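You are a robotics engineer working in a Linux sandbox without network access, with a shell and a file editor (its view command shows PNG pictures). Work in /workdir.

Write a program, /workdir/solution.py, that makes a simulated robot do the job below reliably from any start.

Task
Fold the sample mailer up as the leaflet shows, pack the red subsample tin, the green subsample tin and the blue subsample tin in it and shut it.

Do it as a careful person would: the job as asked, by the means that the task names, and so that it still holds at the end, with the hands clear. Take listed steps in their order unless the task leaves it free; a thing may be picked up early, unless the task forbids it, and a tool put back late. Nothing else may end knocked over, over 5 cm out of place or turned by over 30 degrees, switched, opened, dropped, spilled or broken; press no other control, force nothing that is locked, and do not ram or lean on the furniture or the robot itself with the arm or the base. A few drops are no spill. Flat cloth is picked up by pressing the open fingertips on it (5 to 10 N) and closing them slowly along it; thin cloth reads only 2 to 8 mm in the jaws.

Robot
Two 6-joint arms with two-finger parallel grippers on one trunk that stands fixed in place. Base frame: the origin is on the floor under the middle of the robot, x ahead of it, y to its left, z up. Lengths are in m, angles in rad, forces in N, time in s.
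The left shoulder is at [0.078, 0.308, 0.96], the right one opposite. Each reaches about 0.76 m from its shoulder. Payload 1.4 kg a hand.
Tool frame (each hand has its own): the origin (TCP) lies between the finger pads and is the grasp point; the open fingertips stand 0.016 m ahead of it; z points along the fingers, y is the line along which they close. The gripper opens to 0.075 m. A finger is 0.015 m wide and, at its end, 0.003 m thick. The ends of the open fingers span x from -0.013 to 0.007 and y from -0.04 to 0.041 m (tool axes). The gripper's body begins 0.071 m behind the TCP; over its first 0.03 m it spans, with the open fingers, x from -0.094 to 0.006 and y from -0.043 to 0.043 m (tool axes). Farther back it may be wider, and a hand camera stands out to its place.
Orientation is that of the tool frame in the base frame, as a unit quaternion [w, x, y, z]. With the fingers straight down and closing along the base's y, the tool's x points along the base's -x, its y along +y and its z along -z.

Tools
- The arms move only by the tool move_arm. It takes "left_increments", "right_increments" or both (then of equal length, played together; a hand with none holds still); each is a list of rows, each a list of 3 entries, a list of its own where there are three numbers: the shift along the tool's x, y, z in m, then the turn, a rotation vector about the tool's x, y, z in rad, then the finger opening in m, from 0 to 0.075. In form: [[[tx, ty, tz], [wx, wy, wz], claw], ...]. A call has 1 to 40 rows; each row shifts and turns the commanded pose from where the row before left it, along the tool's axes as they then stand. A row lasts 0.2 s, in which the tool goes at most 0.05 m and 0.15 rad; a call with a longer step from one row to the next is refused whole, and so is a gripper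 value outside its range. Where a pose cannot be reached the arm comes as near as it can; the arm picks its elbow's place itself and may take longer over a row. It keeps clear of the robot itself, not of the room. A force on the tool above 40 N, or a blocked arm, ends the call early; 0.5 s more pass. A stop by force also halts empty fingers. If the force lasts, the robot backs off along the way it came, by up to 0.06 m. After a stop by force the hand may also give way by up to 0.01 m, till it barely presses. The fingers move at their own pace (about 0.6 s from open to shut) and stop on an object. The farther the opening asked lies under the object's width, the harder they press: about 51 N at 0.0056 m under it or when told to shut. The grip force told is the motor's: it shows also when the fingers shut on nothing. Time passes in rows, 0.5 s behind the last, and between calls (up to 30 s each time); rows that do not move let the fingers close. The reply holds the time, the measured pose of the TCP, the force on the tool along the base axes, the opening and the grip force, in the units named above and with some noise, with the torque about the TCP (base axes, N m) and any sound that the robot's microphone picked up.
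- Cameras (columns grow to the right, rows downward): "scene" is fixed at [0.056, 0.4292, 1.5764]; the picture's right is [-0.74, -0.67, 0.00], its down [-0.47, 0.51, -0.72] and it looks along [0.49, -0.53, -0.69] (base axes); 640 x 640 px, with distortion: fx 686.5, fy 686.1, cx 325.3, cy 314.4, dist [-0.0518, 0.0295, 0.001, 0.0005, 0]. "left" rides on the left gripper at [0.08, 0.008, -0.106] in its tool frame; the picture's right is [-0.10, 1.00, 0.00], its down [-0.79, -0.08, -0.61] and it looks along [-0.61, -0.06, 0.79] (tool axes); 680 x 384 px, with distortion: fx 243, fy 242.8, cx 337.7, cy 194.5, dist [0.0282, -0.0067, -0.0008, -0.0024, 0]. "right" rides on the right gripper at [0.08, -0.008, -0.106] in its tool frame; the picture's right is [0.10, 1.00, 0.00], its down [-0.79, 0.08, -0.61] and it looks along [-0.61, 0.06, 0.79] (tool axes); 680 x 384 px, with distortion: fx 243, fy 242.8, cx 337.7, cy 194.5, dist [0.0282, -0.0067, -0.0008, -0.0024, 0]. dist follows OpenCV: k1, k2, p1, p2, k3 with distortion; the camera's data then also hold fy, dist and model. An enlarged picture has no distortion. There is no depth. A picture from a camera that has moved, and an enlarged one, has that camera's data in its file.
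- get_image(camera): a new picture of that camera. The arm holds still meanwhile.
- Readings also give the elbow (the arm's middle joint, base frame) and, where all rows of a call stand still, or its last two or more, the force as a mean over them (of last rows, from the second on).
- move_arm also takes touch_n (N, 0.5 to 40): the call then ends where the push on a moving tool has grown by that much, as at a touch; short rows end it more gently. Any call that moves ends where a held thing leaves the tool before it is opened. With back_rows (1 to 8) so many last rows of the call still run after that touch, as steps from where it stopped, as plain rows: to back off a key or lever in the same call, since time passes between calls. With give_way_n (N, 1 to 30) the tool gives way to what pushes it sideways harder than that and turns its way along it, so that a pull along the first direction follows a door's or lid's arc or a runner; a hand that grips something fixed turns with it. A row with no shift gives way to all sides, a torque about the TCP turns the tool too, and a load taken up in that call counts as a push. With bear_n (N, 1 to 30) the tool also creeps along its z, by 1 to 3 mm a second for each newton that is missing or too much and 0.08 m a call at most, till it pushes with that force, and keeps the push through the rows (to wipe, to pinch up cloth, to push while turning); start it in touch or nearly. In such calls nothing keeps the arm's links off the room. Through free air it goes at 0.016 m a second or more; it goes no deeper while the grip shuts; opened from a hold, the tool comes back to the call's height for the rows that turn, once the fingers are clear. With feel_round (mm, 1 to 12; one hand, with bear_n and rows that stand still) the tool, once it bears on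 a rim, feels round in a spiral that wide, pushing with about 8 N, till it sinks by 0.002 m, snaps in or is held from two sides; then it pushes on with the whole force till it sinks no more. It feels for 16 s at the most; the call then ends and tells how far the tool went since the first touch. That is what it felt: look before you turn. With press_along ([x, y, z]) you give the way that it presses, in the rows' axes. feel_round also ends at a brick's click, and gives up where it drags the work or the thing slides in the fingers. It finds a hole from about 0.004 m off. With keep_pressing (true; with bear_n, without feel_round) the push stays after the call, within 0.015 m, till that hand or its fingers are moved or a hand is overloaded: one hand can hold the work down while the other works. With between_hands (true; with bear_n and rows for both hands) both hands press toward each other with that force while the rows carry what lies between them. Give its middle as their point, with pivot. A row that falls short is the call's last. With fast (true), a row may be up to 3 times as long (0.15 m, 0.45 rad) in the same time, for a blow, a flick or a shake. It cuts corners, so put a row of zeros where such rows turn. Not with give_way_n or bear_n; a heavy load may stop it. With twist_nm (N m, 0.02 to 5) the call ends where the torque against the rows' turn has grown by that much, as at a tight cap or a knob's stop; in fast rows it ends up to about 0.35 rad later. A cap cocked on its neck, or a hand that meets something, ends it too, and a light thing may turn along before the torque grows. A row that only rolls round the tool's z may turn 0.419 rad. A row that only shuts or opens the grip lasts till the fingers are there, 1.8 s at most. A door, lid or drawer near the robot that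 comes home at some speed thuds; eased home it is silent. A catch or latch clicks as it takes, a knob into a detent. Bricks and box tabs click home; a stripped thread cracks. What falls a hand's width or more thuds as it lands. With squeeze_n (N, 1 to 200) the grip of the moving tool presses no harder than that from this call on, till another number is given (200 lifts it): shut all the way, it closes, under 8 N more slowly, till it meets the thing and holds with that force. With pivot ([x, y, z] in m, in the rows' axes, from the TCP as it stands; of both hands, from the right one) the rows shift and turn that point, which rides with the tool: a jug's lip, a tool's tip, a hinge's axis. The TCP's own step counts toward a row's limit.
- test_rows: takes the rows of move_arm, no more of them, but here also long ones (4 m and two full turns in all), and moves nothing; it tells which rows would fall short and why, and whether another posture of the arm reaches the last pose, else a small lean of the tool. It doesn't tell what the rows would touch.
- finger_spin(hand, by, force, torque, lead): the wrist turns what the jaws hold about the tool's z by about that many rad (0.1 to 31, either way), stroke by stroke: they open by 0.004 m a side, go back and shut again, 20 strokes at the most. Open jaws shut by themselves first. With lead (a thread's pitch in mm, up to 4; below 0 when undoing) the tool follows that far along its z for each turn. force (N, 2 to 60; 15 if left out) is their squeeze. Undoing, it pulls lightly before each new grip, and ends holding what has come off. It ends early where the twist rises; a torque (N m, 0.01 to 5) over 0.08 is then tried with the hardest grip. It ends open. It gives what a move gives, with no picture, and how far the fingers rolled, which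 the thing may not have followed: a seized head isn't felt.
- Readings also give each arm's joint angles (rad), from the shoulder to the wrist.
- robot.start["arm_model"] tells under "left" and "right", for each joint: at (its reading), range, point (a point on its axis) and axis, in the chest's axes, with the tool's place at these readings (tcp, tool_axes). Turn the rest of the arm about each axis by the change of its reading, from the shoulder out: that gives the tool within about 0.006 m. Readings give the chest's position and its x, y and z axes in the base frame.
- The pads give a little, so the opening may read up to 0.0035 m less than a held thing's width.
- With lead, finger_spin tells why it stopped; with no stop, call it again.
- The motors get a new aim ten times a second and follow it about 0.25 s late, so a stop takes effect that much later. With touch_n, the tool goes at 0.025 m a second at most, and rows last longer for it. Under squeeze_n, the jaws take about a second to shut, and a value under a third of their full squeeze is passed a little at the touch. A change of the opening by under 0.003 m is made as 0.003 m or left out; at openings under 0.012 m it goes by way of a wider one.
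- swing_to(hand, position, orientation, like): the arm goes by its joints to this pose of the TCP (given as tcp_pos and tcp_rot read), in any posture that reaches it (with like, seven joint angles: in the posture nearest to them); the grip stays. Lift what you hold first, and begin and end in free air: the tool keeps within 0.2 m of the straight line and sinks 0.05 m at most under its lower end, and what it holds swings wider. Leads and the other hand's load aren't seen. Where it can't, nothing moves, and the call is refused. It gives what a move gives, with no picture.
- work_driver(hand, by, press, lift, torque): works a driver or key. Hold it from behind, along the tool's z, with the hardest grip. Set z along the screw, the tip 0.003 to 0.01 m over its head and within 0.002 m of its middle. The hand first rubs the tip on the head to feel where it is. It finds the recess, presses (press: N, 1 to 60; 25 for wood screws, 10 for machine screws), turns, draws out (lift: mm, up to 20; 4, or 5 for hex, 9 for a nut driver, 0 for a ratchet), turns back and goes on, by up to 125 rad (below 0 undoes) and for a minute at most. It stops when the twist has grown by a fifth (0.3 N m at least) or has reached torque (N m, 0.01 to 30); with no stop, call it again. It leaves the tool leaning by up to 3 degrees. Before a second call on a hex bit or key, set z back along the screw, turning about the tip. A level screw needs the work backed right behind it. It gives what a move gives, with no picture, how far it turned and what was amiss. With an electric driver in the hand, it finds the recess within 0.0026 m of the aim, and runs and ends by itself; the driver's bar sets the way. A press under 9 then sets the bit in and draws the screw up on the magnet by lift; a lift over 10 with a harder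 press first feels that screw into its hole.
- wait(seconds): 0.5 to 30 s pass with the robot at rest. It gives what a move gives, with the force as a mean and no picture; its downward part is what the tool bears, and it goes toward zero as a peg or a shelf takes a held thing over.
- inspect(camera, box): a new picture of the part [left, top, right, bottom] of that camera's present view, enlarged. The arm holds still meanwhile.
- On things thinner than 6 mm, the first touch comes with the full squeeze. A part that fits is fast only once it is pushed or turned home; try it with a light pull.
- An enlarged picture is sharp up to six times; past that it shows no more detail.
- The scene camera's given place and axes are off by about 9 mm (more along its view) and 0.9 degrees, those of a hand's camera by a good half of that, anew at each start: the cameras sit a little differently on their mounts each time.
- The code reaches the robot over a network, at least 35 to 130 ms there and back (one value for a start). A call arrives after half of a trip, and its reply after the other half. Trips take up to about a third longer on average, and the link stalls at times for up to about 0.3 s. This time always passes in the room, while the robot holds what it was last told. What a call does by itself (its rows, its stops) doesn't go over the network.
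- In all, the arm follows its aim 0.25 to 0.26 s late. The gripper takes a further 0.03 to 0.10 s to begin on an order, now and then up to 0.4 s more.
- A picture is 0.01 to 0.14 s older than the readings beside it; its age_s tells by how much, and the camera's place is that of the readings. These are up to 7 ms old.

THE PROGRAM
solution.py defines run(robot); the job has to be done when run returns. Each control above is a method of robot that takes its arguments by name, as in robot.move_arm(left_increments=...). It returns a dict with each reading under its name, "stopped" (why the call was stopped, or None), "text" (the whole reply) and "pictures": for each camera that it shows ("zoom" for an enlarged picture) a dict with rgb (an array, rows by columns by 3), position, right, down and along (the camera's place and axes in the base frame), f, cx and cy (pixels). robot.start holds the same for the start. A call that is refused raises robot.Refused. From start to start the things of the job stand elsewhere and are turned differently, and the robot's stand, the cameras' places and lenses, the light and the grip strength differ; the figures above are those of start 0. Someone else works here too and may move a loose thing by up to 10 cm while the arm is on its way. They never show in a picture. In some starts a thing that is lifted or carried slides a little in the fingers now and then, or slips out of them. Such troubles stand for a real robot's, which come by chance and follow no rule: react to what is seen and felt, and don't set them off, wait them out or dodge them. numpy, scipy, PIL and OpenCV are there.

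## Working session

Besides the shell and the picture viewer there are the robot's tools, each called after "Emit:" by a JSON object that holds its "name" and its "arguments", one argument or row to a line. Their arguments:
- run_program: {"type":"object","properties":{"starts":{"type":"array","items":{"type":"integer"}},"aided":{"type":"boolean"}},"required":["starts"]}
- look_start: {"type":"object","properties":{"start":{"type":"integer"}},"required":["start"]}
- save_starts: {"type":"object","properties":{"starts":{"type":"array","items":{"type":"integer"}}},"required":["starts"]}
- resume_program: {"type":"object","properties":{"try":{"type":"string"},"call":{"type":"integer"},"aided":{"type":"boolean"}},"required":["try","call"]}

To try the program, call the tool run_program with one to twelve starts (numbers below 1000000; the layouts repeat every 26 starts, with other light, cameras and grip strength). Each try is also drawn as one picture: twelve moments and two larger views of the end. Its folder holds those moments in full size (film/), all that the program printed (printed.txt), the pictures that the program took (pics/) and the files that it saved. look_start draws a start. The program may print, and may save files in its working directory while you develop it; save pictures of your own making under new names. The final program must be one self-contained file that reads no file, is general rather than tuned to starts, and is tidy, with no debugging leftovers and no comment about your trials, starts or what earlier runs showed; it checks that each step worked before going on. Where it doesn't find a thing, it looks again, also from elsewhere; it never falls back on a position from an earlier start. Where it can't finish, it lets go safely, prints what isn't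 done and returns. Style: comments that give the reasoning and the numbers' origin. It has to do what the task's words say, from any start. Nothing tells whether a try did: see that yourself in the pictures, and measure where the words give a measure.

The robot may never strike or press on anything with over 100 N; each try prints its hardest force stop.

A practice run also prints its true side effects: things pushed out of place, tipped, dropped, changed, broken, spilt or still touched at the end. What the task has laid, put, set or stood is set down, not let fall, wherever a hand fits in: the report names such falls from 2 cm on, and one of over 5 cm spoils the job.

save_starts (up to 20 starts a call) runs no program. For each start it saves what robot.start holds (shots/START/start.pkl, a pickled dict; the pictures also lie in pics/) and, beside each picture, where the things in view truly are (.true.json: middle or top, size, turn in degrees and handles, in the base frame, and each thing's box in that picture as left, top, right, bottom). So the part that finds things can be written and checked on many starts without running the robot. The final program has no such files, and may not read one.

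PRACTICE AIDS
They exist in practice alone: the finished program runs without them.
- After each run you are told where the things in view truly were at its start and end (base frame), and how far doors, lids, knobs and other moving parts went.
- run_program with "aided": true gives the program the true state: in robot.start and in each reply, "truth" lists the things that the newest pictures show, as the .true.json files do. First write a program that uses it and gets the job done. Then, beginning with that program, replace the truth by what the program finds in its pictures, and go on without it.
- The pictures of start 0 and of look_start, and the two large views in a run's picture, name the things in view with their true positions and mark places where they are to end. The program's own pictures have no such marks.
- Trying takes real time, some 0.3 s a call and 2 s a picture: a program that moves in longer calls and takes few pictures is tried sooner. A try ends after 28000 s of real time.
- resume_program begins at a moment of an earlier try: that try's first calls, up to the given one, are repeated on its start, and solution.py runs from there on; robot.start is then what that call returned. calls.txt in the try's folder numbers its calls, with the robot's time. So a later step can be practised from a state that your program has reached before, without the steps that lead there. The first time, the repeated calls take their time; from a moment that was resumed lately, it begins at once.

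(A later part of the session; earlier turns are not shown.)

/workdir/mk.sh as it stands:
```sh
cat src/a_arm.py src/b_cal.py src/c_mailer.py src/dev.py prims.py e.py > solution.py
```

```bash
cd /workdir && ls && cat prims.py && cat e.py && cat src/dev.py
```

```text
base.py
cal
cal1.py
cal2.py
cal3.py
e.py
hand.pkl
k.py
last.sh
lib.py
mk.sh
mock.py
mont.py
near.py
old
pics
prims.py
runs
shots
solution.py
src
start0
v
def pry(x,hand='right',heel=(35,-42),way=(0,-1),opening=75,spin=90,end=22,squeeze=12,down=18,start=-2.3,tag=''):
    g=x.g; A=g.arms[hand]; m=x.model(); way=m.axes@np.array([*way,0.0]); hinge=np.cross(way,UP); base=m.hand(spin)
    f=np.sign(base[:,1]@way)
    def Q(lean,F=0,z=2.8,gap=opening-8,wc=None):
        R=rot(hinge,lean)@base; z+=2.5*max(0,math.sin(math.radians(lean)))
        return Aim(m.at(*heel,z)+f*gap/2000*R[:,1],R,(gap if wc is None else wc)/1000,-F*UP)
    g.travel({hand:Q(start,0,50,opening)}); g.move({hand:Q(start,0,12,opening)}); g.settle(hand)
    g.move({hand:[Q(start,0,2.8,opening),Q(start,down,2.8,opening)]},step=0.005)
    g.move({hand:Q(start,down,wc=0)},hold=5,squeeze_n=squeeze)
    g.move({hand:Q(end,down,wc=0,gap=opening-12)},swing=0.05); x.look('crack',hand[0])
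    g.move({hand:Q(end,down,wc=opening,gap=opening-12)},hold=3,squeeze_n=200); g.move({hand:[Q(end,0,3,opening),Q(end,0,40,opening),Q(0,0,60,opening)]}); x.look('re',hand[0],update=True)
def hold(x,hand,u,v,lu,lv,F=20,w=0,spin=None,above=50):
    side=x.g.arms[hand].side
    H=lambda z,F=0:x.T(u,v,z,90*side if spin is None else spin,lu,lv,w,(0,-0.006*lv*F,-F),low=True)
    x.g.travel({hand:H(above)}); x.g.move({hand:H(10)}); x.g.settle(hand); x.g.move({hand:[H(2.8),H(2.8,F)]},step=0.005)
    return H
def fork(m,ax,depth,force,u=65,opening=0.04):
    tip=m.on('front',u,-109.3,-1.4)+depth/1000*ax[:,2]
    tip[2]=max(tip[2],TABLE+0.002)
    return Aim(tip+ax[:,1]*np.sign(ax[:,1]@m.axes[:,1])*opening/2,ax,opening,force)
def tilted(m,th):
    a=m.folded({'back':th}); R=rot(m.axes[:,0],-th); p=m.at(0,51.5,1.4)
    a.frames={'base':(R@m.axes,p+R@(m.at(0,0,1.4)-p))}; return a
def lift_base(x):
    T=x.T; g=x.g; m=x.model(); ax=m.hand(90,8,-25); V=m.axes[:,1]
    def Lf(th,k=1):
        a=tilted(m,th); e=a.on('front',65,-109.3); r=unit(m.at(65,51.5,0)-e)
        return fork(a,ax,16,k*(np.interp(th,(25,60),(2.5,0.8))*r+(1.6 if th<25 else 1.2)*np.cross(m.axes[:,0],r)))
    p=Lf(0,0); back=p.but(tip=p.tip-0.012*V)
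    H=hold(x,'left',-45,85,-22,0,w=30)
    x.move(R=back); x.move(R=[p,p.but(push=2*V)],step=0.004)
    x.move(R=[Lf(t) for t in (3,10,20,30,40,50,60,72)],step=0.01); x.look('lift'); chk('72',tilted(m,70),H(2.8),Lf(70))
    e=Lf(30,0)
    x.move(R=[Lf(72,0),Lf(50,0),e,e.but(tip=e.tip-0.025*V),e.but(tip=e.tip-0.025*V+0.05*UP),T(260,-20,170,60,30,0)],step=0.02)
    x.move(L=[H(2.8),H(10),T(-45,50,70,-90,-22,0)],step=0.01); x.look('free',update=True)
def wing_sweep(x):
    T=x.T; g=x.g
    H=hold(x,'left',-20,-22,-8,-30,above=80); x.look('held',update=True)
    if MOCK: x.ang['bw']=28
    m=x.model(); U=m.axes[:,0]
    def W(th,sw,p,opening=0,T=1.4,down=0,lid=0,u=96,r=118):
        a=m.folded({'back':th,'lid':lid,'right wing':p}); fr=a.frame('back')[0]
        return Aim(a.on('right wing',u,51.5+r),rot(U,th+lid-90)@rot(UP,-p)@m.hand(90,90-sw),opening,fr@[0,0,T]-down*UP)
    th=m.angles['back']; w0=W(th,-5,28,0.046,0); n=m.frame('back')[0][:,2]; w1=w0.but(tip=w0.tip-0.013*n); out=w1.but(tip=w1.tip+U*0.05)
    x.travel(R=out.but(tip=out.tip+UP*0.06)); x.move(R=out); g.settle('right'); x.move(R=w1,step=0.01)
    x.move(R=[w0.but(opening=0.02)]); x.move(R=w0.but(opening=0),squeeze_n=10,hold=4)
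    for t,sw,p in ((40,3,26),(52,10,22),(65,20,15),(80,32,5),(92,40,-6)):
        g.follow('right',[W(t,sw,p)],step=0.012,most=2)
    x.move(R=W(92,40,-3),squeeze_n=200,hold=3,leaning=True); x.look('92')
    x.save('d')
    for t,l,tt,dn in ((105,0,1,1),(118,0,0.3,2.5),(128,-12,0,8),(136,-35,0,8),(144,-55,0,10),(150,-70,0,12)):
        a=W(t,40,0,T=tt,down=dn,lid=l); chk(t,m.folded({'back':t,'lid':l}),H(2.8),a); g.follow('right',[a],step=0.008,most=4,within=0.004)
        if t>110: x.look(f'{t}')
    x.move(R=[W(t,sw,p,T=tt,down=dn,lid=l) for t,l,tt,dn,sw,p in ((135,-55,0,4,40,0),(120,-45,0,2,40,0),(100,-38,0,0,35,0),(90,-35,0,0,25,8))],step=0.012); x.look('back')
    e=W(90,25,8,0.03,0,0,-35); x.move(R=e,hold=2); x.move(R=[e.but(tip=e.tip-0.06*e.axes[:,2])]); x.look('rest',update=True)
    x.save('e')
def run(robot):
    x=resume(robot,'039','c'); wing_sweep(x)


import pickle, json, os
ANCHOR = True
def log(*a):
    with open('log.txt','a') as f: print(*a,file=f)
def things(rep): return rep['truth'] if isinstance(rep['truth'], list) else rep['truth']['things']
def truth_mailer(rep):
    T={t['name']:t for t in things(rep)}
    if 'sample mailer' not in T: return None
    t=T['sample mailer']; c=np.array(t['centre']); yaw=t['yaw']
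    ys=[]
    for n,x in T.items():
        if n.endswith(('outer wall','front wall','back wall')):
            a=x['axis']; ys.append(math.degrees(math.atan2(a[1],a[0])))
    if ys: yaw=yaw+np.clip(np.mean([(y-yaw+45)%90-45 for y in ys]),-.5,.5)
    c[2]=TABLE
    return c,yaw
def angles(rep):
    o = []
    for t in things(rep):
        if t['name'] == 'sample mailer': o.insert(0, f"M{np.round(np.array(t['centre'])*1000).astype(int).tolist()} {t['yaw']:.0f} t{t.get('tilt')}")
        elif 'now' in t and abs(t['now']) > 1.5: o.append(''.join(w[0] for w in t['name'].split()[2:]) + f"={t['now']:.0f}")
    return ' '.join(o[:1]+sorted(o[1:]))
class Counter:
    def __init__(s,robot,n=0): s._r=robot; s.n=n; s.start=robot.start; s.Refused=robot.Refused
    def __getattr__(s,name):
        f=getattr(s._r,name)
        def call(**kw):
            s.n+=1; s.last=f(**kw); return s.last
        return call
def resume(robot,run,tag):
    import glob
    d=pickle.load(open(glob.glob(f'/workdir/runs/{run}*/state_{tag}.pkl')[0],'rb'))
    s=Exp.__new__(Exp); s.robot=Counter(robot,d['calls']); s.g=Rig.__new__(Rig); s.g.robot=s.robot; s.g.arms={}
    for h,v in d['arms'].items():
        A=s.g.arms[h]=Arm.__new__(Arm); A.extra=np.zeros(6); vars(A).update(v); A.aim=Aim(**v['aim'])
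    s.scene=View(d['scene']); s.frame(d['c'],d['yaw']); s.n=d['n']; s.ang=d['ang']
    if type(robot).__name__=='Mock': robot.adopt(s.g.arms,s.n)
    return s
class Exp:
    def save(s,tag):
        log('SAVE',tag,s.robot.n)
        pickle.dump(dict(calls=s.robot.n,arms={h:{**vars(A),'aim':vars(A.aim)} for h,A in s.g.arms.items()},scene=s.scene.picture,c=s.c,yaw=s.yaw,n=s.n,ang=getattr(s,'ang',{})),open(f'state_{tag}.pkl','wb'))
    def __init__(s, robot, n=None):
        robot=Counter(robot); s.robot=robot; s.g=Rig(robot); s.scene=View(robot.start['pictures']['scene']); s.frame(*truth_mailer(robot.start))
        key={(415,-36):14,(401,-128):2,(466,-72):3,(427,-42):15,(371,-73):4}
        if n is None: n=key.get(tuple(np.round(s.c[:2]*1000).astype(int).tolist()))
        s.n=n; f=f'/workdir/cal/{n}.pkl'; log('start',n,os.path.exists(f))
        if n is not None and os.path.exists(f):
            for h,c in pickle.load(open(f,'rb')).items():
                A=s.g.arms[h]; A.cal=c; A.read(robot.start); A.rest_here(A.width)
    def calibrate(s):
        g=s.g; batch=dict(centre=s.c.copy(),yaw=s.yaw,sights=[])
        g.travel({h:s.home(h) for h in HANDS})
        for h in HANDS:
            A=g.arms[h]
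            for aim in calibration_aims(A,s.W(0,40,0),10,[],0.06):
                g.travel({h:aim},hold=1); measure_against_blank(Sight(s.robot,A),batch)
            g.travel({h:s.home(h)})
        calibrate(g.arms,[batch]); log('miss',np.round([x.miss for x in batch['sights']],1))
        for h in HANDS: log(h,np.round(g.arms[h].cal*np.r_[[57.3]*6,[1e3]*3,[57.3]*3,[1e3]*3,[57.3]*3],1).tolist())
        pickle.dump({h:g.arms[h].cal for h in HANDS},open('cal.pkl','wb'))
    def home(s,h): return Aim([0.32,-0.36*s.g.arms[h].side,0.92],DOWN,0.0)
    def frame(s, c, yaw):
        s.c=np.array(c,float); s.yaw=yaw; s.M=rot('z',yaw); s.RD=rot('z',yaw+90)@DOWN
    def W(s,u,v,z): return s.c + s.M@np.array([u,v,z])/1000
    def T(s,u,v,z,yaw=0,tu=0,tv=0,w=0.0,F=(0,0,0),f=0,wc=None,low=False):
        """tip at u,v,z; yaw about vertical; then lean: body towards +u by tu, towards +v by tv"""
        R=rot(s.M[:,0],-tv)@rot(s.M[:,1],tu)@rot('z',yaw)@s.RD
        if low: z+=6*abs(R[2,0])+(max(0,-2.5*f*R[2,1]) if f else 2.5*abs(R[2,1]))
        return Aim(s.W(u,v,z)-f*w/2000*R[:,1],R,(w if wc is None else wc)/1000,s.M@np.array(F,float))
    def move(s,L=None,R=None,**kw): return s.g.move({h:p for h,p in (('left',L),('right',R)) if p is not None},**kw)
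    def travel(s,L=None,R=None,**kw): return s.g.travel({h:p for h,p in (('left',L),('right',R)) if p is not None},**kw)
    def show(s, tag='', hands='lr'):
        f = lambda a, n=1: ' '.join(f'{x:.{n}f}' for x in a)
        o=tag
        for h in HANDS:
            if h[0] not in hands: continue
            a = s.g.arms[h]
            o+=f" | {h[0]} e[{f((a.tip-a.aim.tip)@s.M*1000,0)}] w{a.width*1000:.1f} g{a.grip:.0f} F[{f(a.force@s.M,0)}] P[{f(a.effort(a.load)@s.M,1)}]"
        return o
    def zoom(s,P,size):
        pic=s.scene.picture; uv=s.scene.project(P)[0]; r=min(size/2*pic['f']/((P-s.scene.place)@s.scene.axes[:,2]),319)
        u=min(max(uv[0],r),639-r); v=min(max(uv[1],r),639-r)
        return s.robot.inspect(camera='scene',box=[int(u-r),int(v-r),int(u-r)+int(2*r),int(v-r)+int(2*r)])
    def look(s,tag,hands='lr',P=(0,0,40),size=0.36,update=False):
        r=s.zoom(s.W(*P),size); log(s.show(tag,hands),'|',angles(r))
        s.ang={**getattr(s,'ang',{}),**({} if MOCK else {''.join(w[0] for w in t['name'].split()[2:]):t['now'] for t in things(r) if 'now' in t})}
        if update and not MOCK and truth_mailer(r): s.frame(*truth_mailer(r))
        return r
    def near(s,tag,hand='right',f=1,size=70,quiet=False):
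        """hand camera zoom on finger f"""
        A=s.g.arms[hand]; p=np.array([0,f*A.width/2,0.0])-CAMERA_AT-A.cal[6:9]-[0,-0.008*A.side,0]
        right=unit(np.array([0.1*A.side,1,0])); along=unit(np.array([-0.61,0.06*A.side,0.79])); down=np.cross(along,right)
        u=338+243*(p@right)/(p@along); v=194+243*(p@down)/(p@along)
        r=s.robot.inspect(camera=hand,box=[int(u-size*0.885),int(v-size/2),int(u+size*0.885),int(v+size/2)])
        if not quiet: log(s.show(tag,hand[0]),'|',angles(r))
        return r
SHORT={'fw':'front','bw':'back','l':'lid','tf':'tuck'}
for _h in HANDS: SHORT.update({_h[0]+k:_h+' '+v for k,v in dict(fe='front ear',be='back ear',ow='outer',wt='top',iw='inner',lw='wing').items()})
def hand_cloud(aim):
    w=aim.opening*500; P={}
    def box(x0,x1,y0,y1,b0,b1,d=5):
        g=np.array(np.meshgrid(*[np.linspace(a,b,max(2,int(abs(b-a)/d)+1)) for a,b in ((x0,x1),(y0,y1),(b0,b1))])).reshape(3,-1).T
        return g[np.isin(g[:,0],(x0,x1))|np.isin(g[:,1],(y0,y1))|np.isin(g[:,2],(b0,b1))]
    def fin(bs): return np.concatenate([box(np.interp(b,(0,40,60),(-6,-40,-94)),6,s*w,s*(w+np.interp(b,(0,20,40,55),(2.5,7,12.5,22))),b,b,4) for b in bs for s in (1,-1)])
    P['tip']=fin(range(0,28,3)); P['fing']=fin(range(30,56,3))
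    P['body']=np.r_[box(-94,6,-43,43,60,100),box(-94,6,-w-27,w+27,55,70)]
    t=np.linspace(0,6.28,30); P['wrist']=np.concatenate([np.c_[-44+33*np.cos(t),33*np.sin(t),b+0*t] for b in range(100,230,6)])
    P['cam']=np.r_[box(-10,80,-12,12,132,140),box(72,104,-20,20,118,150)]
    return {k:aim.tip+(p*[1,1,-1])@aim.axes.T/1000 for k,p in P.items()}
def clearance(m,L=None,R=None,lim=6):
    from scipy.spatial import cKDTree
    o=[]; C={h:hand_cloud(a) for h,a in (('L',L),('R',R)) if a is not None}
    for h,c in C.items():
        for part,p in c.items():
            z=(p[:,2].min()-TABLE)*1000
            if z<lim and part!='tip': o.append(f'{h}.{part}/table {z:.0f}')
            for name in PANELS:
                f=m.flat(name,p); cs=np.array(PANELS[name][3],float); al=unit(np.roll(cs,-1,0)-cs); off=f[:,None,:2]-cs
                d=np.maximum(0,-(al[:,0]*off[...,1]-al[:,1]*off[...,0]).min(1)); dist=np.hypot(d,np.maximum(0,abs(f[:,2])-1.4))
                if dist.min()<(lim if part!='tip' else 1):
                    near=d<1; pen=min(f[near,2].max(),-f[near,2].min()) if near.any() else -1
                    o.append(f'{h}.{part}/{name} '+(f'{dist.min():.0f}' if pen<0 else f'X{pen:.0f}'))
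    if len(C)==2:
        T=cKDTree(np.concatenate(list(C['L'].values())))
        d=min((T.query(p)[0].min()*1000,k) for k,p in C['R'].items())
        if d[0]<25: o.append(f'LR {d[1]} {d[0]:.0f}')
    return ', '.join(o)
def model(s,**ang): return Mailer(s.c,s.yaw,{SHORT[k]:v for k,v in {**getattr(s,'ang',{}),**ang}.items()})
Exp.model=model
MOCK=os.getcwd().startswith('/tmp/mock')
def chk(tag,m,L=None,R=None):
    if MOCK: print('  ',tag,clearance(m,L,R))
```

```bash
cd /workdir && cat src/a_arm.py && cat src/c_mailer.py && cat mock.py k.py
```

```text
import math

import cv2
import numpy as np
from scipy.spatial.transform import Rotation

HANDS = ("left", "right")
TABLE = 0.740                        # height of the table top (m)
TIP = 0.016                          # the fingertips stand this far ahead of the TCP (m)
DOWN = np.diag([-1.0, 1.0, -1.0])    # fingers straight down, closing along the base's y
UP = np.array([0.0, 0.0, 1.0])


class Trouble(Exception):
    """A step cannot be done, or did not work."""


class OutOfReach(Trouble):
    """A pose lies beyond the arm's joints. Nothing has moved."""


def turn(vector):
    """Rotation matrix of a rotation vector (rad)."""
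    return cv2.Rodrigues(np.asarray(vector, float))[0]


def rot(axis, degrees):
    """Rotation matrix about 'x', 'y', 'z' or a unit vector."""
    axis = np.eye(3)["xyz".index(axis)] if isinstance(axis, str) else np.asarray(axis, float)
    return turn(axis * math.radians(degrees))


def rotvec(matrix):
    return Rotation.from_matrix(matrix).as_rotvec()


def skew(vector):
    """The matrix that takes the cross product with this vector from the left."""
    x, y, z = vector
    return np.array([[0, -z, y], [z, 0, -x], [-y, x, 0]])


def unit(vector):
    return vector / np.linalg.norm(vector, axis=-1, keepdims=True)


def wrap(degrees):
    return (degrees + 180) % 360 - 180


# ---------------------------------------------------------------- the arms

# Measured on this type of arm, per joint from the shoulder out.
PLAY = np.array([7.3, 24.0, 18.9, 21.0, 17.0, 16.0]) * 1e-3     # friction leaves a joint this far short (rad)
SAG = np.array([-0.9, 4.4, 0.9, 2.5, -1.3, -2.2]) * 1e-3        # its steady offset from the command (rad)
GAIN = np.array([80.0, 80.0, 80.0, 10.0, 10.0, 10.0])           # motor stiffness (N m / rad)
FLEX = np.radians([0.06, 0.051, 0.073, 0.41, 0.44, 0.4])        # give behind the encoder (rad / N m)
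BACKLASH = np.radians([-0.157, -0.112, -0.029, -0.038, -0.093, -0.046])

# What differs anew each time, with its spread: six joint zeros, the camera's
# shift and turn on its mount, and the shift and turn of the arm's foot.
CAL_SPREAD = np.r_[0.02, 0.02, 0.02, 0.07, 0.03, 0.04, [0.008] * 3, [0.008] * 3,
                   0.015, 0.006, 0.006, 0.006, 0.015, 0.002]


class Aim:
    """Where a hand is to be: the point between its fingertips, its axes, its
    opening, and the force that it is to put on what it touches."""

    def __init__(self, tip, axes, opening, push=(0, 0, 0)):
        self.tip, self.axes, self.opening = np.array(tip, float), axes, opening
        self.push = np.array(push, float)

    def but(self, **changes):
        return Aim(**{**vars(self), **changes})

    def toward(self, other, share):
        return Aim(self.tip + share * (other.tip - self.tip),
                   self.axes @ turn(share * rotvec(self.axes.T @ other.axes)),
                   self.opening + share * (other.opening - self.opening),
                   self.push + share * (other.push - self.push))


class Arm:
    """One arm: its kinematics as read, and the corrections that give its true pose."""

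    JOINTS = [0, 1, 3, 4, 5, 6]     # the third entry of the readings is a fixed dummy

    def __init__(self, start, hand):
        self.hand = hand
        self.side = 1 if hand == "right" else -1
        model = start["arm_model"][hand]
        chest, origin = np.array(start["chest axes"], float).T, np.array(start["chest position"])
        self.zero = np.array(model["at"])[self.JOINTS]
        self.low, self.high = np.array(model["range"])[self.JOINTS].T
        self.points = np.array(model["point"])[self.JOINTS] @ chest.T + origin
        self.joint_axes = unit(np.array(model["axis"])[self.JOINTS] @ chest.T)
        self.tcp0 = chest @ model["tcp"] + origin
        self.axes0 = Rotation.from_matrix(chest @ np.array(model["tool_axes"]).T).as_matrix()
        self.foot = self.points[0]
        self.cal = np.zeros(18)
        self.lead = np.zeros(6)     # side of its play on which each joint lies, -1 to 1
        self.load = np.zeros(6)     # joint torques that the intended push takes
        self.extra = np.zeros(6)    # further torques, learnt from how far the hand lags
        self.read(start)
        self.rest_here(self.width)

    def chain(self, q):
        """TCP, tool axes, Jacobian and joint points of the ideal arm."""
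        R, shift = np.eye(3), np.zeros(3)
        axes, points = np.empty((6, 3)), np.empty((6, 3))
        for i in range(6):
            axes[i], points[i] = R @ self.joint_axes[i], R @ self.points[i] + shift
            R = R @ turn(self.joint_axes[i] * (q[i] - self.zero[i]))
            shift = points[i] - R @ self.points[i]
        tcp = R @ self.tcp0 + shift
        return tcp, R @ self.axes0, np.vstack([np.cross(axes, tcp - points).T, axes.T]), points

    def solve(self, tcp, axes, q):
        """Joint angles of the ideal arm for a pose, starting from q, and the miss (m)."""
        q = np.array(q, float)
        for _ in range(30):
            at, now, jacobian, _ = self.chain(q)
            error = np.r_[tcp - at, 0.2 * rotvec(axes @ now.T)]
            if np.linalg.norm(error) < 1e-5:
                break
            jacobian[3:] *= 0.2
            step = np.linalg.solve(jacobian.T @ jacobian + 1e-5 * np.eye(6), jacobian.T @ error)
            q = np.clip(q + step * min(1, 0.4 / np.abs(step).max()), self.low - 0.1, self.high + 0.1)
        return q, np.linalg.norm(error)

    def bend(self, q):
        """True minus read joint angles: zeros, backlash, and flex under weight and push."""
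        tcp, axes, jacobian, points = self.chain(q)
        centres = np.array([points[1], points[1:3].mean(0), points[2:4].mean(0), points[4], points[5],
                            tcp + axes @ [-0.035, 0, -0.09]])
        mass = np.array([0, 1.2, 1.0, 0.4, 0.4, 0.7])       # rough link masses (kg)
        moment = np.cumsum((mass[:, None] * centres)[::-1], 0)[::-1] - np.cumsum(mass[::-1])[::-1, None] * points
        weight = (np.cross(moment, -9.81 * UP) * jacobian[3:].T).sum(1)
        return self.cal[:6] + BACKLASH * self.lead + FLEX * (weight - self.load)

    def place(self, q_true):
        """True fingertip point and tool axes for true joint angles."""
        tcp, axes, _, _ = self.chain(q_true)
        tilt = turn(self.cal[15:])
        return tilt @ (tcp + TIP * axes[:, 2] - self.foot) + self.foot + self.cal[12:15], tilt @ axes

    def posture(self, aim, q, margin=0.04):
        """Read joint angles that truly bring the hand to an aim."""
        back = turn(-self.cal[15:])
        axes = back @ aim.axes
        tcp = back @ (aim.tip - self.foot - self.cal[12:15]) + self.foot - TIP * axes[:, 2]
        q, miss = self.solve(tcp, axes, q + self.cal[:6])
        q -= self.bend(q)
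        # Near a straight elbow the motors read their own friction as a force stop.
        if miss > 0.001 or q[2] < 0.45 or (q < self.low + margin).any() or (q > self.high - margin).any():
            raise OutOfReach(f"the {self.hand} hand cannot reach {np.round(aim.tip, 3)}")
        return q

    def reaches(self, aims, margin=0.06):
        q = self.q
        try:
            for aim in aims:
                q = self.posture(aim, q, margin)
        except OutOfReach:
            return False
        return True

    def read(self, reply):
        w, x, y, z = reply[self.hand + "_tcp_rot"]
        self.read_pose = np.array(reply[self.hand + "_tcp_pos"]), Rotation.from_quat([x, y, z, w]).as_matrix()
        self.q_read = self.solve(*self.read_pose, np.array(reply[self.hand + "_joint angles"])[self.JOINTS])[0]
        self.width = reply[self.hand + "_gripper_width"]
        self.grip = reply[self.hand + "_gripper_force"]
        self.force = np.array(reply[self.hand + "_ft_force"])
        self.tip, self.axes = self.place(self.q_read + self.bend(self.q_read))

    def rest_here(self, opening):
        """Take the present pose as command and aim, as the robot does after a stop."""
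        self.command, self.q = self.read_pose, self.q_read.copy()
        self.aim = Aim(self.tip, self.axes, opening)

    def command_for(self, aim):
        """The pose to command so that the soft joints come to rest at the aim.

        Each joint is led by its play in the direction in which it moves, and
        by the deflection that the wanted push takes.
        """
        q = self.posture(aim, self.q)
        _, axes, jacobian, points = self.chain(q)
        self.lead = np.clip(self.lead + (q - self.q) * 8 / PLAY, -1, 1)
        self.load = jacobian.T @ np.r_[aim.push, np.cross(TIP * axes[:, 2], aim.push)] + self.extra
        self.q, self.aim = q, aim
        self.play = PLAY.copy()     # the shoulder's friction grows with the reach
        self.play[1] += 0.058 * (np.linalg.norm((points[5] - points[1])[:2]) - 0.35)
        return self.chain(q + self.lead * self.play - SAG + self.load / GAIN)[:2]

    def effort(self, torques):
        """The force at the fingertips that joint torques stand for (N)."""
        return np.linalg.lstsq(self.chain(self.q)[2].T, torques, rcond=1e-3)[0][:3]

    def learn(self, most):
        """Lean on harder by what the hand lags, up to a force of most newtons."""
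        self.extra = self.extra + 0.8 * GAIN * (self.q - self.q_read)
        self.extra *= min(1, most / max(np.linalg.norm(self.effort(self.extra)), 1e-6))

    def nudge(self):
        """A command that takes the joints that stuck short of the aim the rest of the way."""
        error = self.q - self.q_read
        way = np.sign(error)
        centre = self.q - SAG + self.load / GAIN
        now = self.solve(*self.command, self.q)[0]
        held = way * (now - centre + error)
        new = np.where(np.abs(error) > np.r_[1, 1, 1, 3, 3, 5] * 1e-3,
                       centre + way * np.maximum(0.9 * self.play, held), now)
        self.lead = np.clip((new - centre) / self.play, -1, 1)
        return self.chain(new)[:2]


class Rig:
    """Moves both arms through aims given in true coordinates."""

    def __init__(self, robot):
        self.robot = robot
        self.arms = {hand: Arm(robot.start, hand) for hand in HANDS}

    def send(self, poses, **options):
        """Play commanded poses (per hand a list of TCP, axes, opening). Returns why it stopped, or None."""
        rows, ends = {hand: [] for hand in poses}, {hand: [] for hand in poses}
        now = {hand: self.arms[hand].command for hand in poses}
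        for step in zip(*poses.values()):
            step = dict(zip(poses, step))
            spin = {hand: rotvec(now[hand][1].T @ step[hand][1]) for hand in poses}
            parts = max(math.ceil(max(np.linalg.norm(step[hand][0] - now[hand][0]) / 0.049,
                                      np.linalg.norm(spin[hand]) / 0.148, 1)) for hand in poses)
            for hand, (tcp, _, opening) in step.items():
                shift = (tcp - now[hand][0]) / parts
                for _ in range(parts):
                    at, axes = now[hand]
                    rows[hand].append([(axes.T @ shift).tolist(), (spin[hand] / parts).tolist(),
                                       float(np.clip(opening, 0, 0.075))])
                    now[hand] = at + shift, axes @ turn(spin[hand] / parts)
                    ends[hand].append(now[hand])
        for first in range(0, len(next(iter(rows.values()))), 40):
            reply = self.robot.move_arm(**{hand + "_increments": rows[hand][first:first + 40] for hand in rows},
                                        **options)
            for hand in rows:
                self.arms[hand].command = ends[hand][first:first + 40][-1]
            for arm in self.arms.values():
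                arm.read(reply)
            for key in reply:
                if "out of reach" in key:
                    raise Trouble(key + str(reply[key]))
            if reply["stopped"]:
                log("STOPPED", reply["stopped"])
                for hand in rows:
                    self.arms[hand].rest_here(self.arms[hand].aim.opening)
                return reply["stopped"]
        return None

    def move(self, paths, step=0.03, swing=0.12, hold=0, leaning=False, **options):
        """Go through each hand's aims in straight lines, the hands in step."""
        paths = {hand: path if isinstance(path, list) else [path] for hand, path in paths.items()}
        before = {hand: dict(vars(self.arms[hand])) for hand in paths}
        poses = {hand: [] for hand in paths}
        try:
            for i in range(max(map(len, paths.values()))):
                legs = {hand: (self.arms[hand].aim, path[min(i, len(path) - 1)]) for hand, path in paths.items()}
                count = max(math.ceil(max(np.linalg.norm(b.tip - a.tip) / step,
                                          np.linalg.norm(rotvec(a.axes.T @ b.axes)) / swing,
                                          np.linalg.norm(b.push - a.push) / 2.5, 1) - 1e-6) for a, b in legs.values())
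                for hand, (a, b) in legs.items():
                    for k in range(1, count + 1):
                        aim = a.toward(b, k / count)
                        if not leaning:
                            self.arms[hand].extra = before[hand]["extra"] * (1 - k / count) * (i == 0)
                        poses[hand].append(self.arms[hand].command_for(aim) + (aim.opening,))
        except OutOfReach:
            for hand in paths:
                vars(self.arms[hand]).update(before[hand])
            raise
        return self.send({hand: path + path[-1:] * hold for hand, path in poses.items()}, **options)

    def follow(self, hand, path, most=6.0, within=0.006, watch=None, **options):
        """Keep a hand to a path against an uncertain load: sideways it gives 8 mm for each newton."""
        arm = self.arms[hand]
        for aim in path:
            for _ in range(3):
                stop = self.move({hand: aim}, leaning=True, **options)
                if stop:
                    return stop
                miss = np.linalg.norm(arm.tip - aim.tip)
                arm.learn(most)
                if miss < within:
                    break
            if watch:
                watch(aim)
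        return None

    def travel(self, goals, hold=0):
        """Go to far aims through free air, joint by joint, which never runs into a joint's end."""
        paths = {}
        ends = {hand: self.arms[hand].posture(goal, self.arms[hand].q) for hand, goal in goals.items()}
        count = max(math.ceil(np.abs((ends[hand] - self.arms[hand].q) / [0.1, 0.1, 0.12, 0.13, 0.12, 0.12]).max())
                    for hand in goals)
        for hand, goal in goals.items():
            arm = self.arms[hand]
            between = [arm.q + (ends[hand] - arm.q) * k / count for k in range(1, count)]
            paths[hand] = [Aim(*arm.place(q + arm.bend(q)), goal.opening) for q in between] + [goal]
        return self.move(paths, step=0.1, swing=0.3, hold=hold)

    def settle(self, *hands):
        """Take up what friction has left of the way to the aim, to about a millimetre."""
        for _ in range(2):
            arms = [self.arms[hand] for hand in hands]
            poses = {arm.hand: [arm.nudge() + (arm.aim.opening,)] for arm in arms
                     if np.linalg.norm(arm.tip - arm.aim.tip) > 0.001}
            if poses:
                self.send(poses)


# ---------------------------------------------------------------- the mailer

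def mirrored(half):
    return half + [(-u, v) for u, v in reversed(half)]


EAR = [(90, 54.5), (132.5, 54.5), (136.7, 58.5), (136.7, 91.5), (112.5, 105.7), (90, 107.3)]

# The blank as measured flat (mm): u runs along the front wall, v toward the lid.
# Each panel: its parent, the way it extends from its crease, the crease's place that way, its outline.
PANELS = {
    "base": (None, (0, 0), 0, mirrored([(93.2, -51.5), (93.2, 51.5)])),
    "front": ("base", (0, -1), 51.5, mirrored([(90, -109.3), (90, -51.5)])),
    "back": ("base", (0, 1), 51.5, mirrored([(90, 51.5), (90, 109.4)])),
    "lid": ("back", (0, 1), 109.4, mirrored([(81.7, 109.4), (81.7, 209.2)])),
    "tuck": ("lid", (0, 1), 209.2, mirrored([(76.7, 209.2), (76.7, 238), (73.8, 249), (65.7, 257), (55, 260)])),
}
for _hand, _side in (("right", 1), ("left", -1)):
    for _name, _parent, _crease, _outline in (
            ("front ear", "front", 90, [(u, -v) for u, v in reversed(EAR)]),
            ("back ear", "back", 90, EAR),
            ("outer", "base", 93.2, [(93.2, -51.5), (101, -52.7), (151.3, -52.7), (151.3, 52.7), (101, 52.7), (93.2, 51.5)]),
            ("top", f"{_hand} outer", 151.3, [(151.3, -48.5), (158, -48.3), (158, 48.3), (151.3, 48.5)]),
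            ("inner", f"{_hand} top", 158, [(158, -48.3), (213.7, -46), (213.7, 46), (158, 48.3)]),
            ("wing", "lid", 81.7, [(81.7, 111.5), (92, 114), (106.4, 123.6), (115.4, 132.1), (130.2, 154.2),
                                   (130.2, 185.7), (81.7, 202)])):
        PANELS[f"{_hand} {_name}"] = (_parent, (_side, 0), _crease, [(_side * u, v) for u, v in _outline[::_side]])


def within(outline, points, margin=0.0):
    """Which points (mm) lie in a convex, anticlockwise outline, at least margin from its edge."""
    corners = np.array(outline, float)
    along = unit(np.roll(corners, -1, 0) - corners)
    offset = points[..., None, :2] - corners
    return (along[:, 0] * offset[..., 1] - along[:, 1] * offset[..., 0]).min(-1) > margin


class Mailer:
    """The mailer's pose on the table and the angle of each crease (degrees, 0 is flat)."""

    def __init__(self, centre, yaw, angles=()):
        self.centre, self.yaw = np.array(centre, float), yaw
        self.angles = {**dict.fromkeys(PANELS, 0.0), **dict(angles)}
        self.axes = rot("z", yaw)
        self.frames = {}

    def folded(self, angles):
        return Mailer(self.centre, self.yaw, {**self.angles, **angles})

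    def at(self, u, v, z):
        """A point given in mm from the middle of the base, z from the table."""
        return self.centre + self.axes @ [u, v, z] / 1000

    def frame(self, name):
        """Axes and origin that take a panel's flat coordinates to where it now is."""
        if name not in self.frames:
            parent, way, crease, _ = PANELS[name]
            if parent is None:
                self.frames[name] = self.axes, self.centre + UP * CARD / 2
            else:
                axes, origin = self.frame(parent)
                way = np.array([*way, 0.0])
                fold = rot(np.cross(way, UP), self.angles[name])
                self.frames[name] = axes @ fold, origin + axes @ (way - fold @ way) * crease / 1000
        return self.frames[name]

    def on(self, name, u, v, z=0.0):
        """A point of a panel; z (mm) counts from the card's middle toward the box's inside."""
        axes, origin = self.frame(name)
        return origin + axes @ [u, v, z] / 1000

    def flat(self, name, points):
        """Points in a panel's flat coordinates (mm)."""
        axes, origin = self.frame(name)
        return (points - origin) @ axes * 1000

    def hand(self, spin=0, lean_u=0, lean_v=0):
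        """Tool axes. Unspun, the camera is toward the front wall and the jaws close along u;
        spun by 90 it is toward +u. The hand's body then leans toward +u and toward +v."""
        return self.axes @ rot("x", -lean_v) @ rot("y", lean_u) @ rot("z", spin + 90) @ DOWN


def finger_edges(opening=0.0, length=50):
    """Points on the outer edges of both fingers, from the point between the tips, in tool axes (m)."""
    back = np.arange(0, length + 1, 1.0)
    thick = np.interp(back, (0, 20, 40, 55), (2.5, 7, 12.5, 22)) + opening * 500
    wide = np.interp(back, (0, 40, 60), (-6, -40, -94))
    return np.concatenate([np.c_[x + 0 * back, side * thick, -back] for x in (6, wide) for side in (1, -1)]) / 1000


def touching(mailer, name, u, v, axes, force=0.0, drag=(0, 0), also=()):
    """The aim at which shut fingers, their tip behind (u, v), just bear on a panel's outer face."""
    frame = mailer.frame(name)[0]
    tip = mailer.on(name, u, v)
    points = mailer.flat(name, tip + finger_edges() @ axes.T)
    over = np.any([within(PANELS[panel][3], points) for panel in (name, *also)], 0)
    return Aim(tip - frame[:, 2] * (points[over, 2].max() / 1000 + CARD / 2), axes, 0.0, frame @ [*drag, force])
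import sys,pickle,json,os,copy
src=open('solution.py').read(); os.makedirs('/tmp/mock',exist_ok=True); os.chdir('/tmp/mock'); G={}; exec(compile(src,'solution.py','exec'),G)
import numpy as np
from scipy.spatial.transform import Rotation as Rot
G['log']=(lambda *a:print(*a)) if len(sys.argv)>2 else (lambda *a:None)
class Mock:
    class Refused(Exception): pass
    def __init__(s,n):
        s.start=pickle.load(open(f'/workdir/shots/{n}/start.pkl','rb'))
        s.start['truth']=json.load(open(f'/workdir/shots/{n}/pics/000_scene.true.json'))['things']
        s.K={h:G['Arm'](s.start,h) for h in ('left','right')}; s.q={h:s.K[h].zero.copy() for h in s.K}; s.qc=copy.deepcopy(s.q)
        s.cmd={h:(np.array(s.start[h+'_tcp_pos']),s.K[h].read_pose[1]) for h in s.K}; s.rep=dict(s.start); s.n=0; s.t=0
    def move_arm(s,**kw):
        s.n+=1; s.rep=dict(s.rep)
        for h in s.K:
            rows=kw.get(h+'_increments')
            if not rows: continue
            p,R=s.cmd[h]
            for t,w,g in rows:
                assert np.linalg.norm(t)<=0.05 and np.linalg.norm(w)<=0.15
                p=p+R@t; R=R@Rot.from_rotvec(w).as_matrix()
                s.qc[h]=s.K[h].solve(p,R,s.qc[h])[0]; c=s.qc[h]+G['SAG']; s.q[h]=np.clip(s.q[h],c-G['PLAY'],c+G['PLAY'])
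            s.cmd[h]=(p,R); a,A=s.K[h].chain(s.q[h])[:2]
            s.rep[h+'_tcp_pos']=a.tolist(); s.rep[h+'_tcp_rot']=Rot.from_matrix(A).as_quat()[[3,0,1,2]].tolist(); s.rep[h+'_gripper_width']=g
            s.rep[h+'_joint angles']=np.insert(s.q[h],2,0).tolist(); n=len(rows)
        s.t+=n*0.2+0.6; s.rep['time']=s.t
        return s.rep
    def adopt(s,arms,n):
        s.__init__(n)
        for h,A in arms.items(): s.q[h]=A.q_read.copy(); s.qc[h]=A.q_read.copy(); s.cmd[h]=A.command; s.rep[h+'_tcp_pos']=A.read_pose[0]; s.rep[h+'_tcp_rot']=Rot.from_matrix(A.read_pose[1]).as_quat()[[3,0,1,2]].tolist(); s.rep[h+'_joint angles']=np.insert(A.q_read,2,0).tolist()
    def wait(s,seconds): return s.rep
    def inspect(s,camera,box): r=dict(s.start); r['pictures']={'zoom':s.start['pictures'][camera]}; return r
    def get_image(s,camera): return s.start
for n in sys.argv[1].split(','):
    m=Mock(int(n))
    try: G['run'](m); print(n,'ok',m.n,round(m.t))
    except G['Trouble'] as e:
        import traceback; print(n,'call',m.n,e,[f.lineno-src[:src.index('def run(')].count('\n') for f in traceback.extract_tb(e.__traceback__) if f.name=='run'])
import pickle,json,os,numpy as np
src=''.join(open(f'/workdir/src/{n}.py').read() for n in ('a_arm','b_cal','c_mailer','dev')); exec(src)
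start=pickle.load(open('/workdir/shots/14/start.pkl','rb')); ARM={h:Arm(start,h) for h in HANDS}
def ok(h,aim,margin=0.08):
    A=ARM[h]; q=A.zero.copy(); a0=Aim(A.tip,A.axes,0)
    try:
        return A.posture(aim,A.solve(*(lambda b:(b.tip-TIP*b.axes[:,2],b.axes))(a0.toward(aim,0.5)),q)[0],margin)
    except OutOfReach: return None
def low(aim): return min(p[:,2].min() for k,p in hand_cloud(aim).items() if k!='tip')*1000-740
```

View /workdir/v/leaf.png

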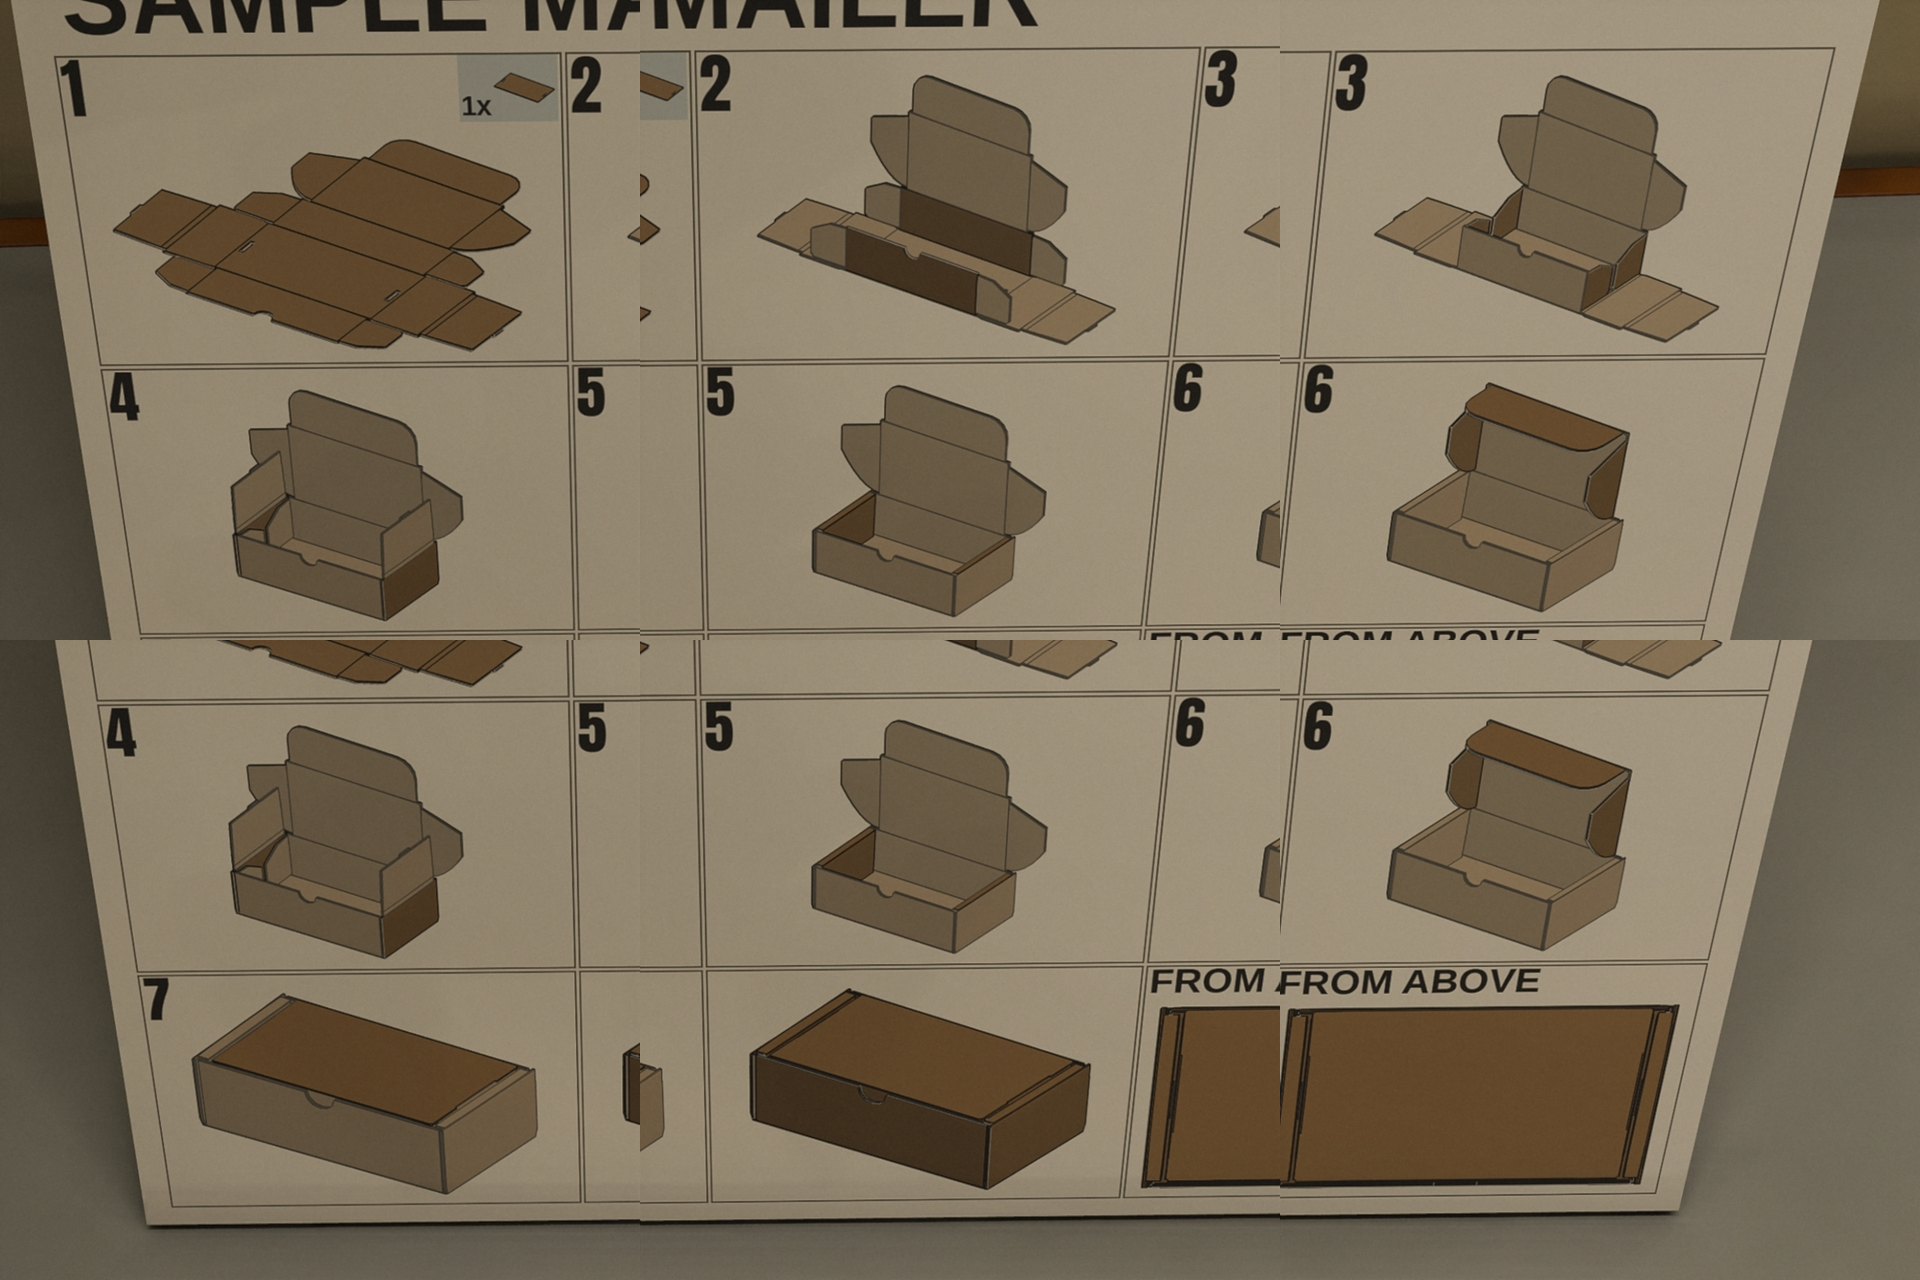

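```bash
cd /workdir && sed -i 's/((135,-55,0,4,40,0),(120,-45,0,2,40,0),(100,-38,0,0,35,0),(90,-35,0,0,25,8))/((135,-55,0,4,40,0),(120,-45,0,2,35,0),(100,-38,0,0,22,12),(90,-35,0,0,15,18))/; s/e=W(90,25,8,0.03,0,0,-35)/e=W(90,15,18,0.03,0,0,-35)/' prims.py && sh mk.sh && python3 mock.py 15
```

```text
   105 L.tip/base 0, R.tip/right wing X9, R.fing/right wing X11
   118 L.tip/base 0, R.tip/right wing X9, R.fing/right wing X11
   128 L.tip/base 0, R.tip/right wing X9, R.fing/right wing X11
   136 L.tip/base 0, R.tip/right wing X9, R.fing/right wing X11
   144 L.tip/base 0, R.tip/right wing X9, R.fing/right wing X11
   150 L.tip/base 0, R.tip/right wing X9, R.fing/right wing X11
15 ok 40 47
```

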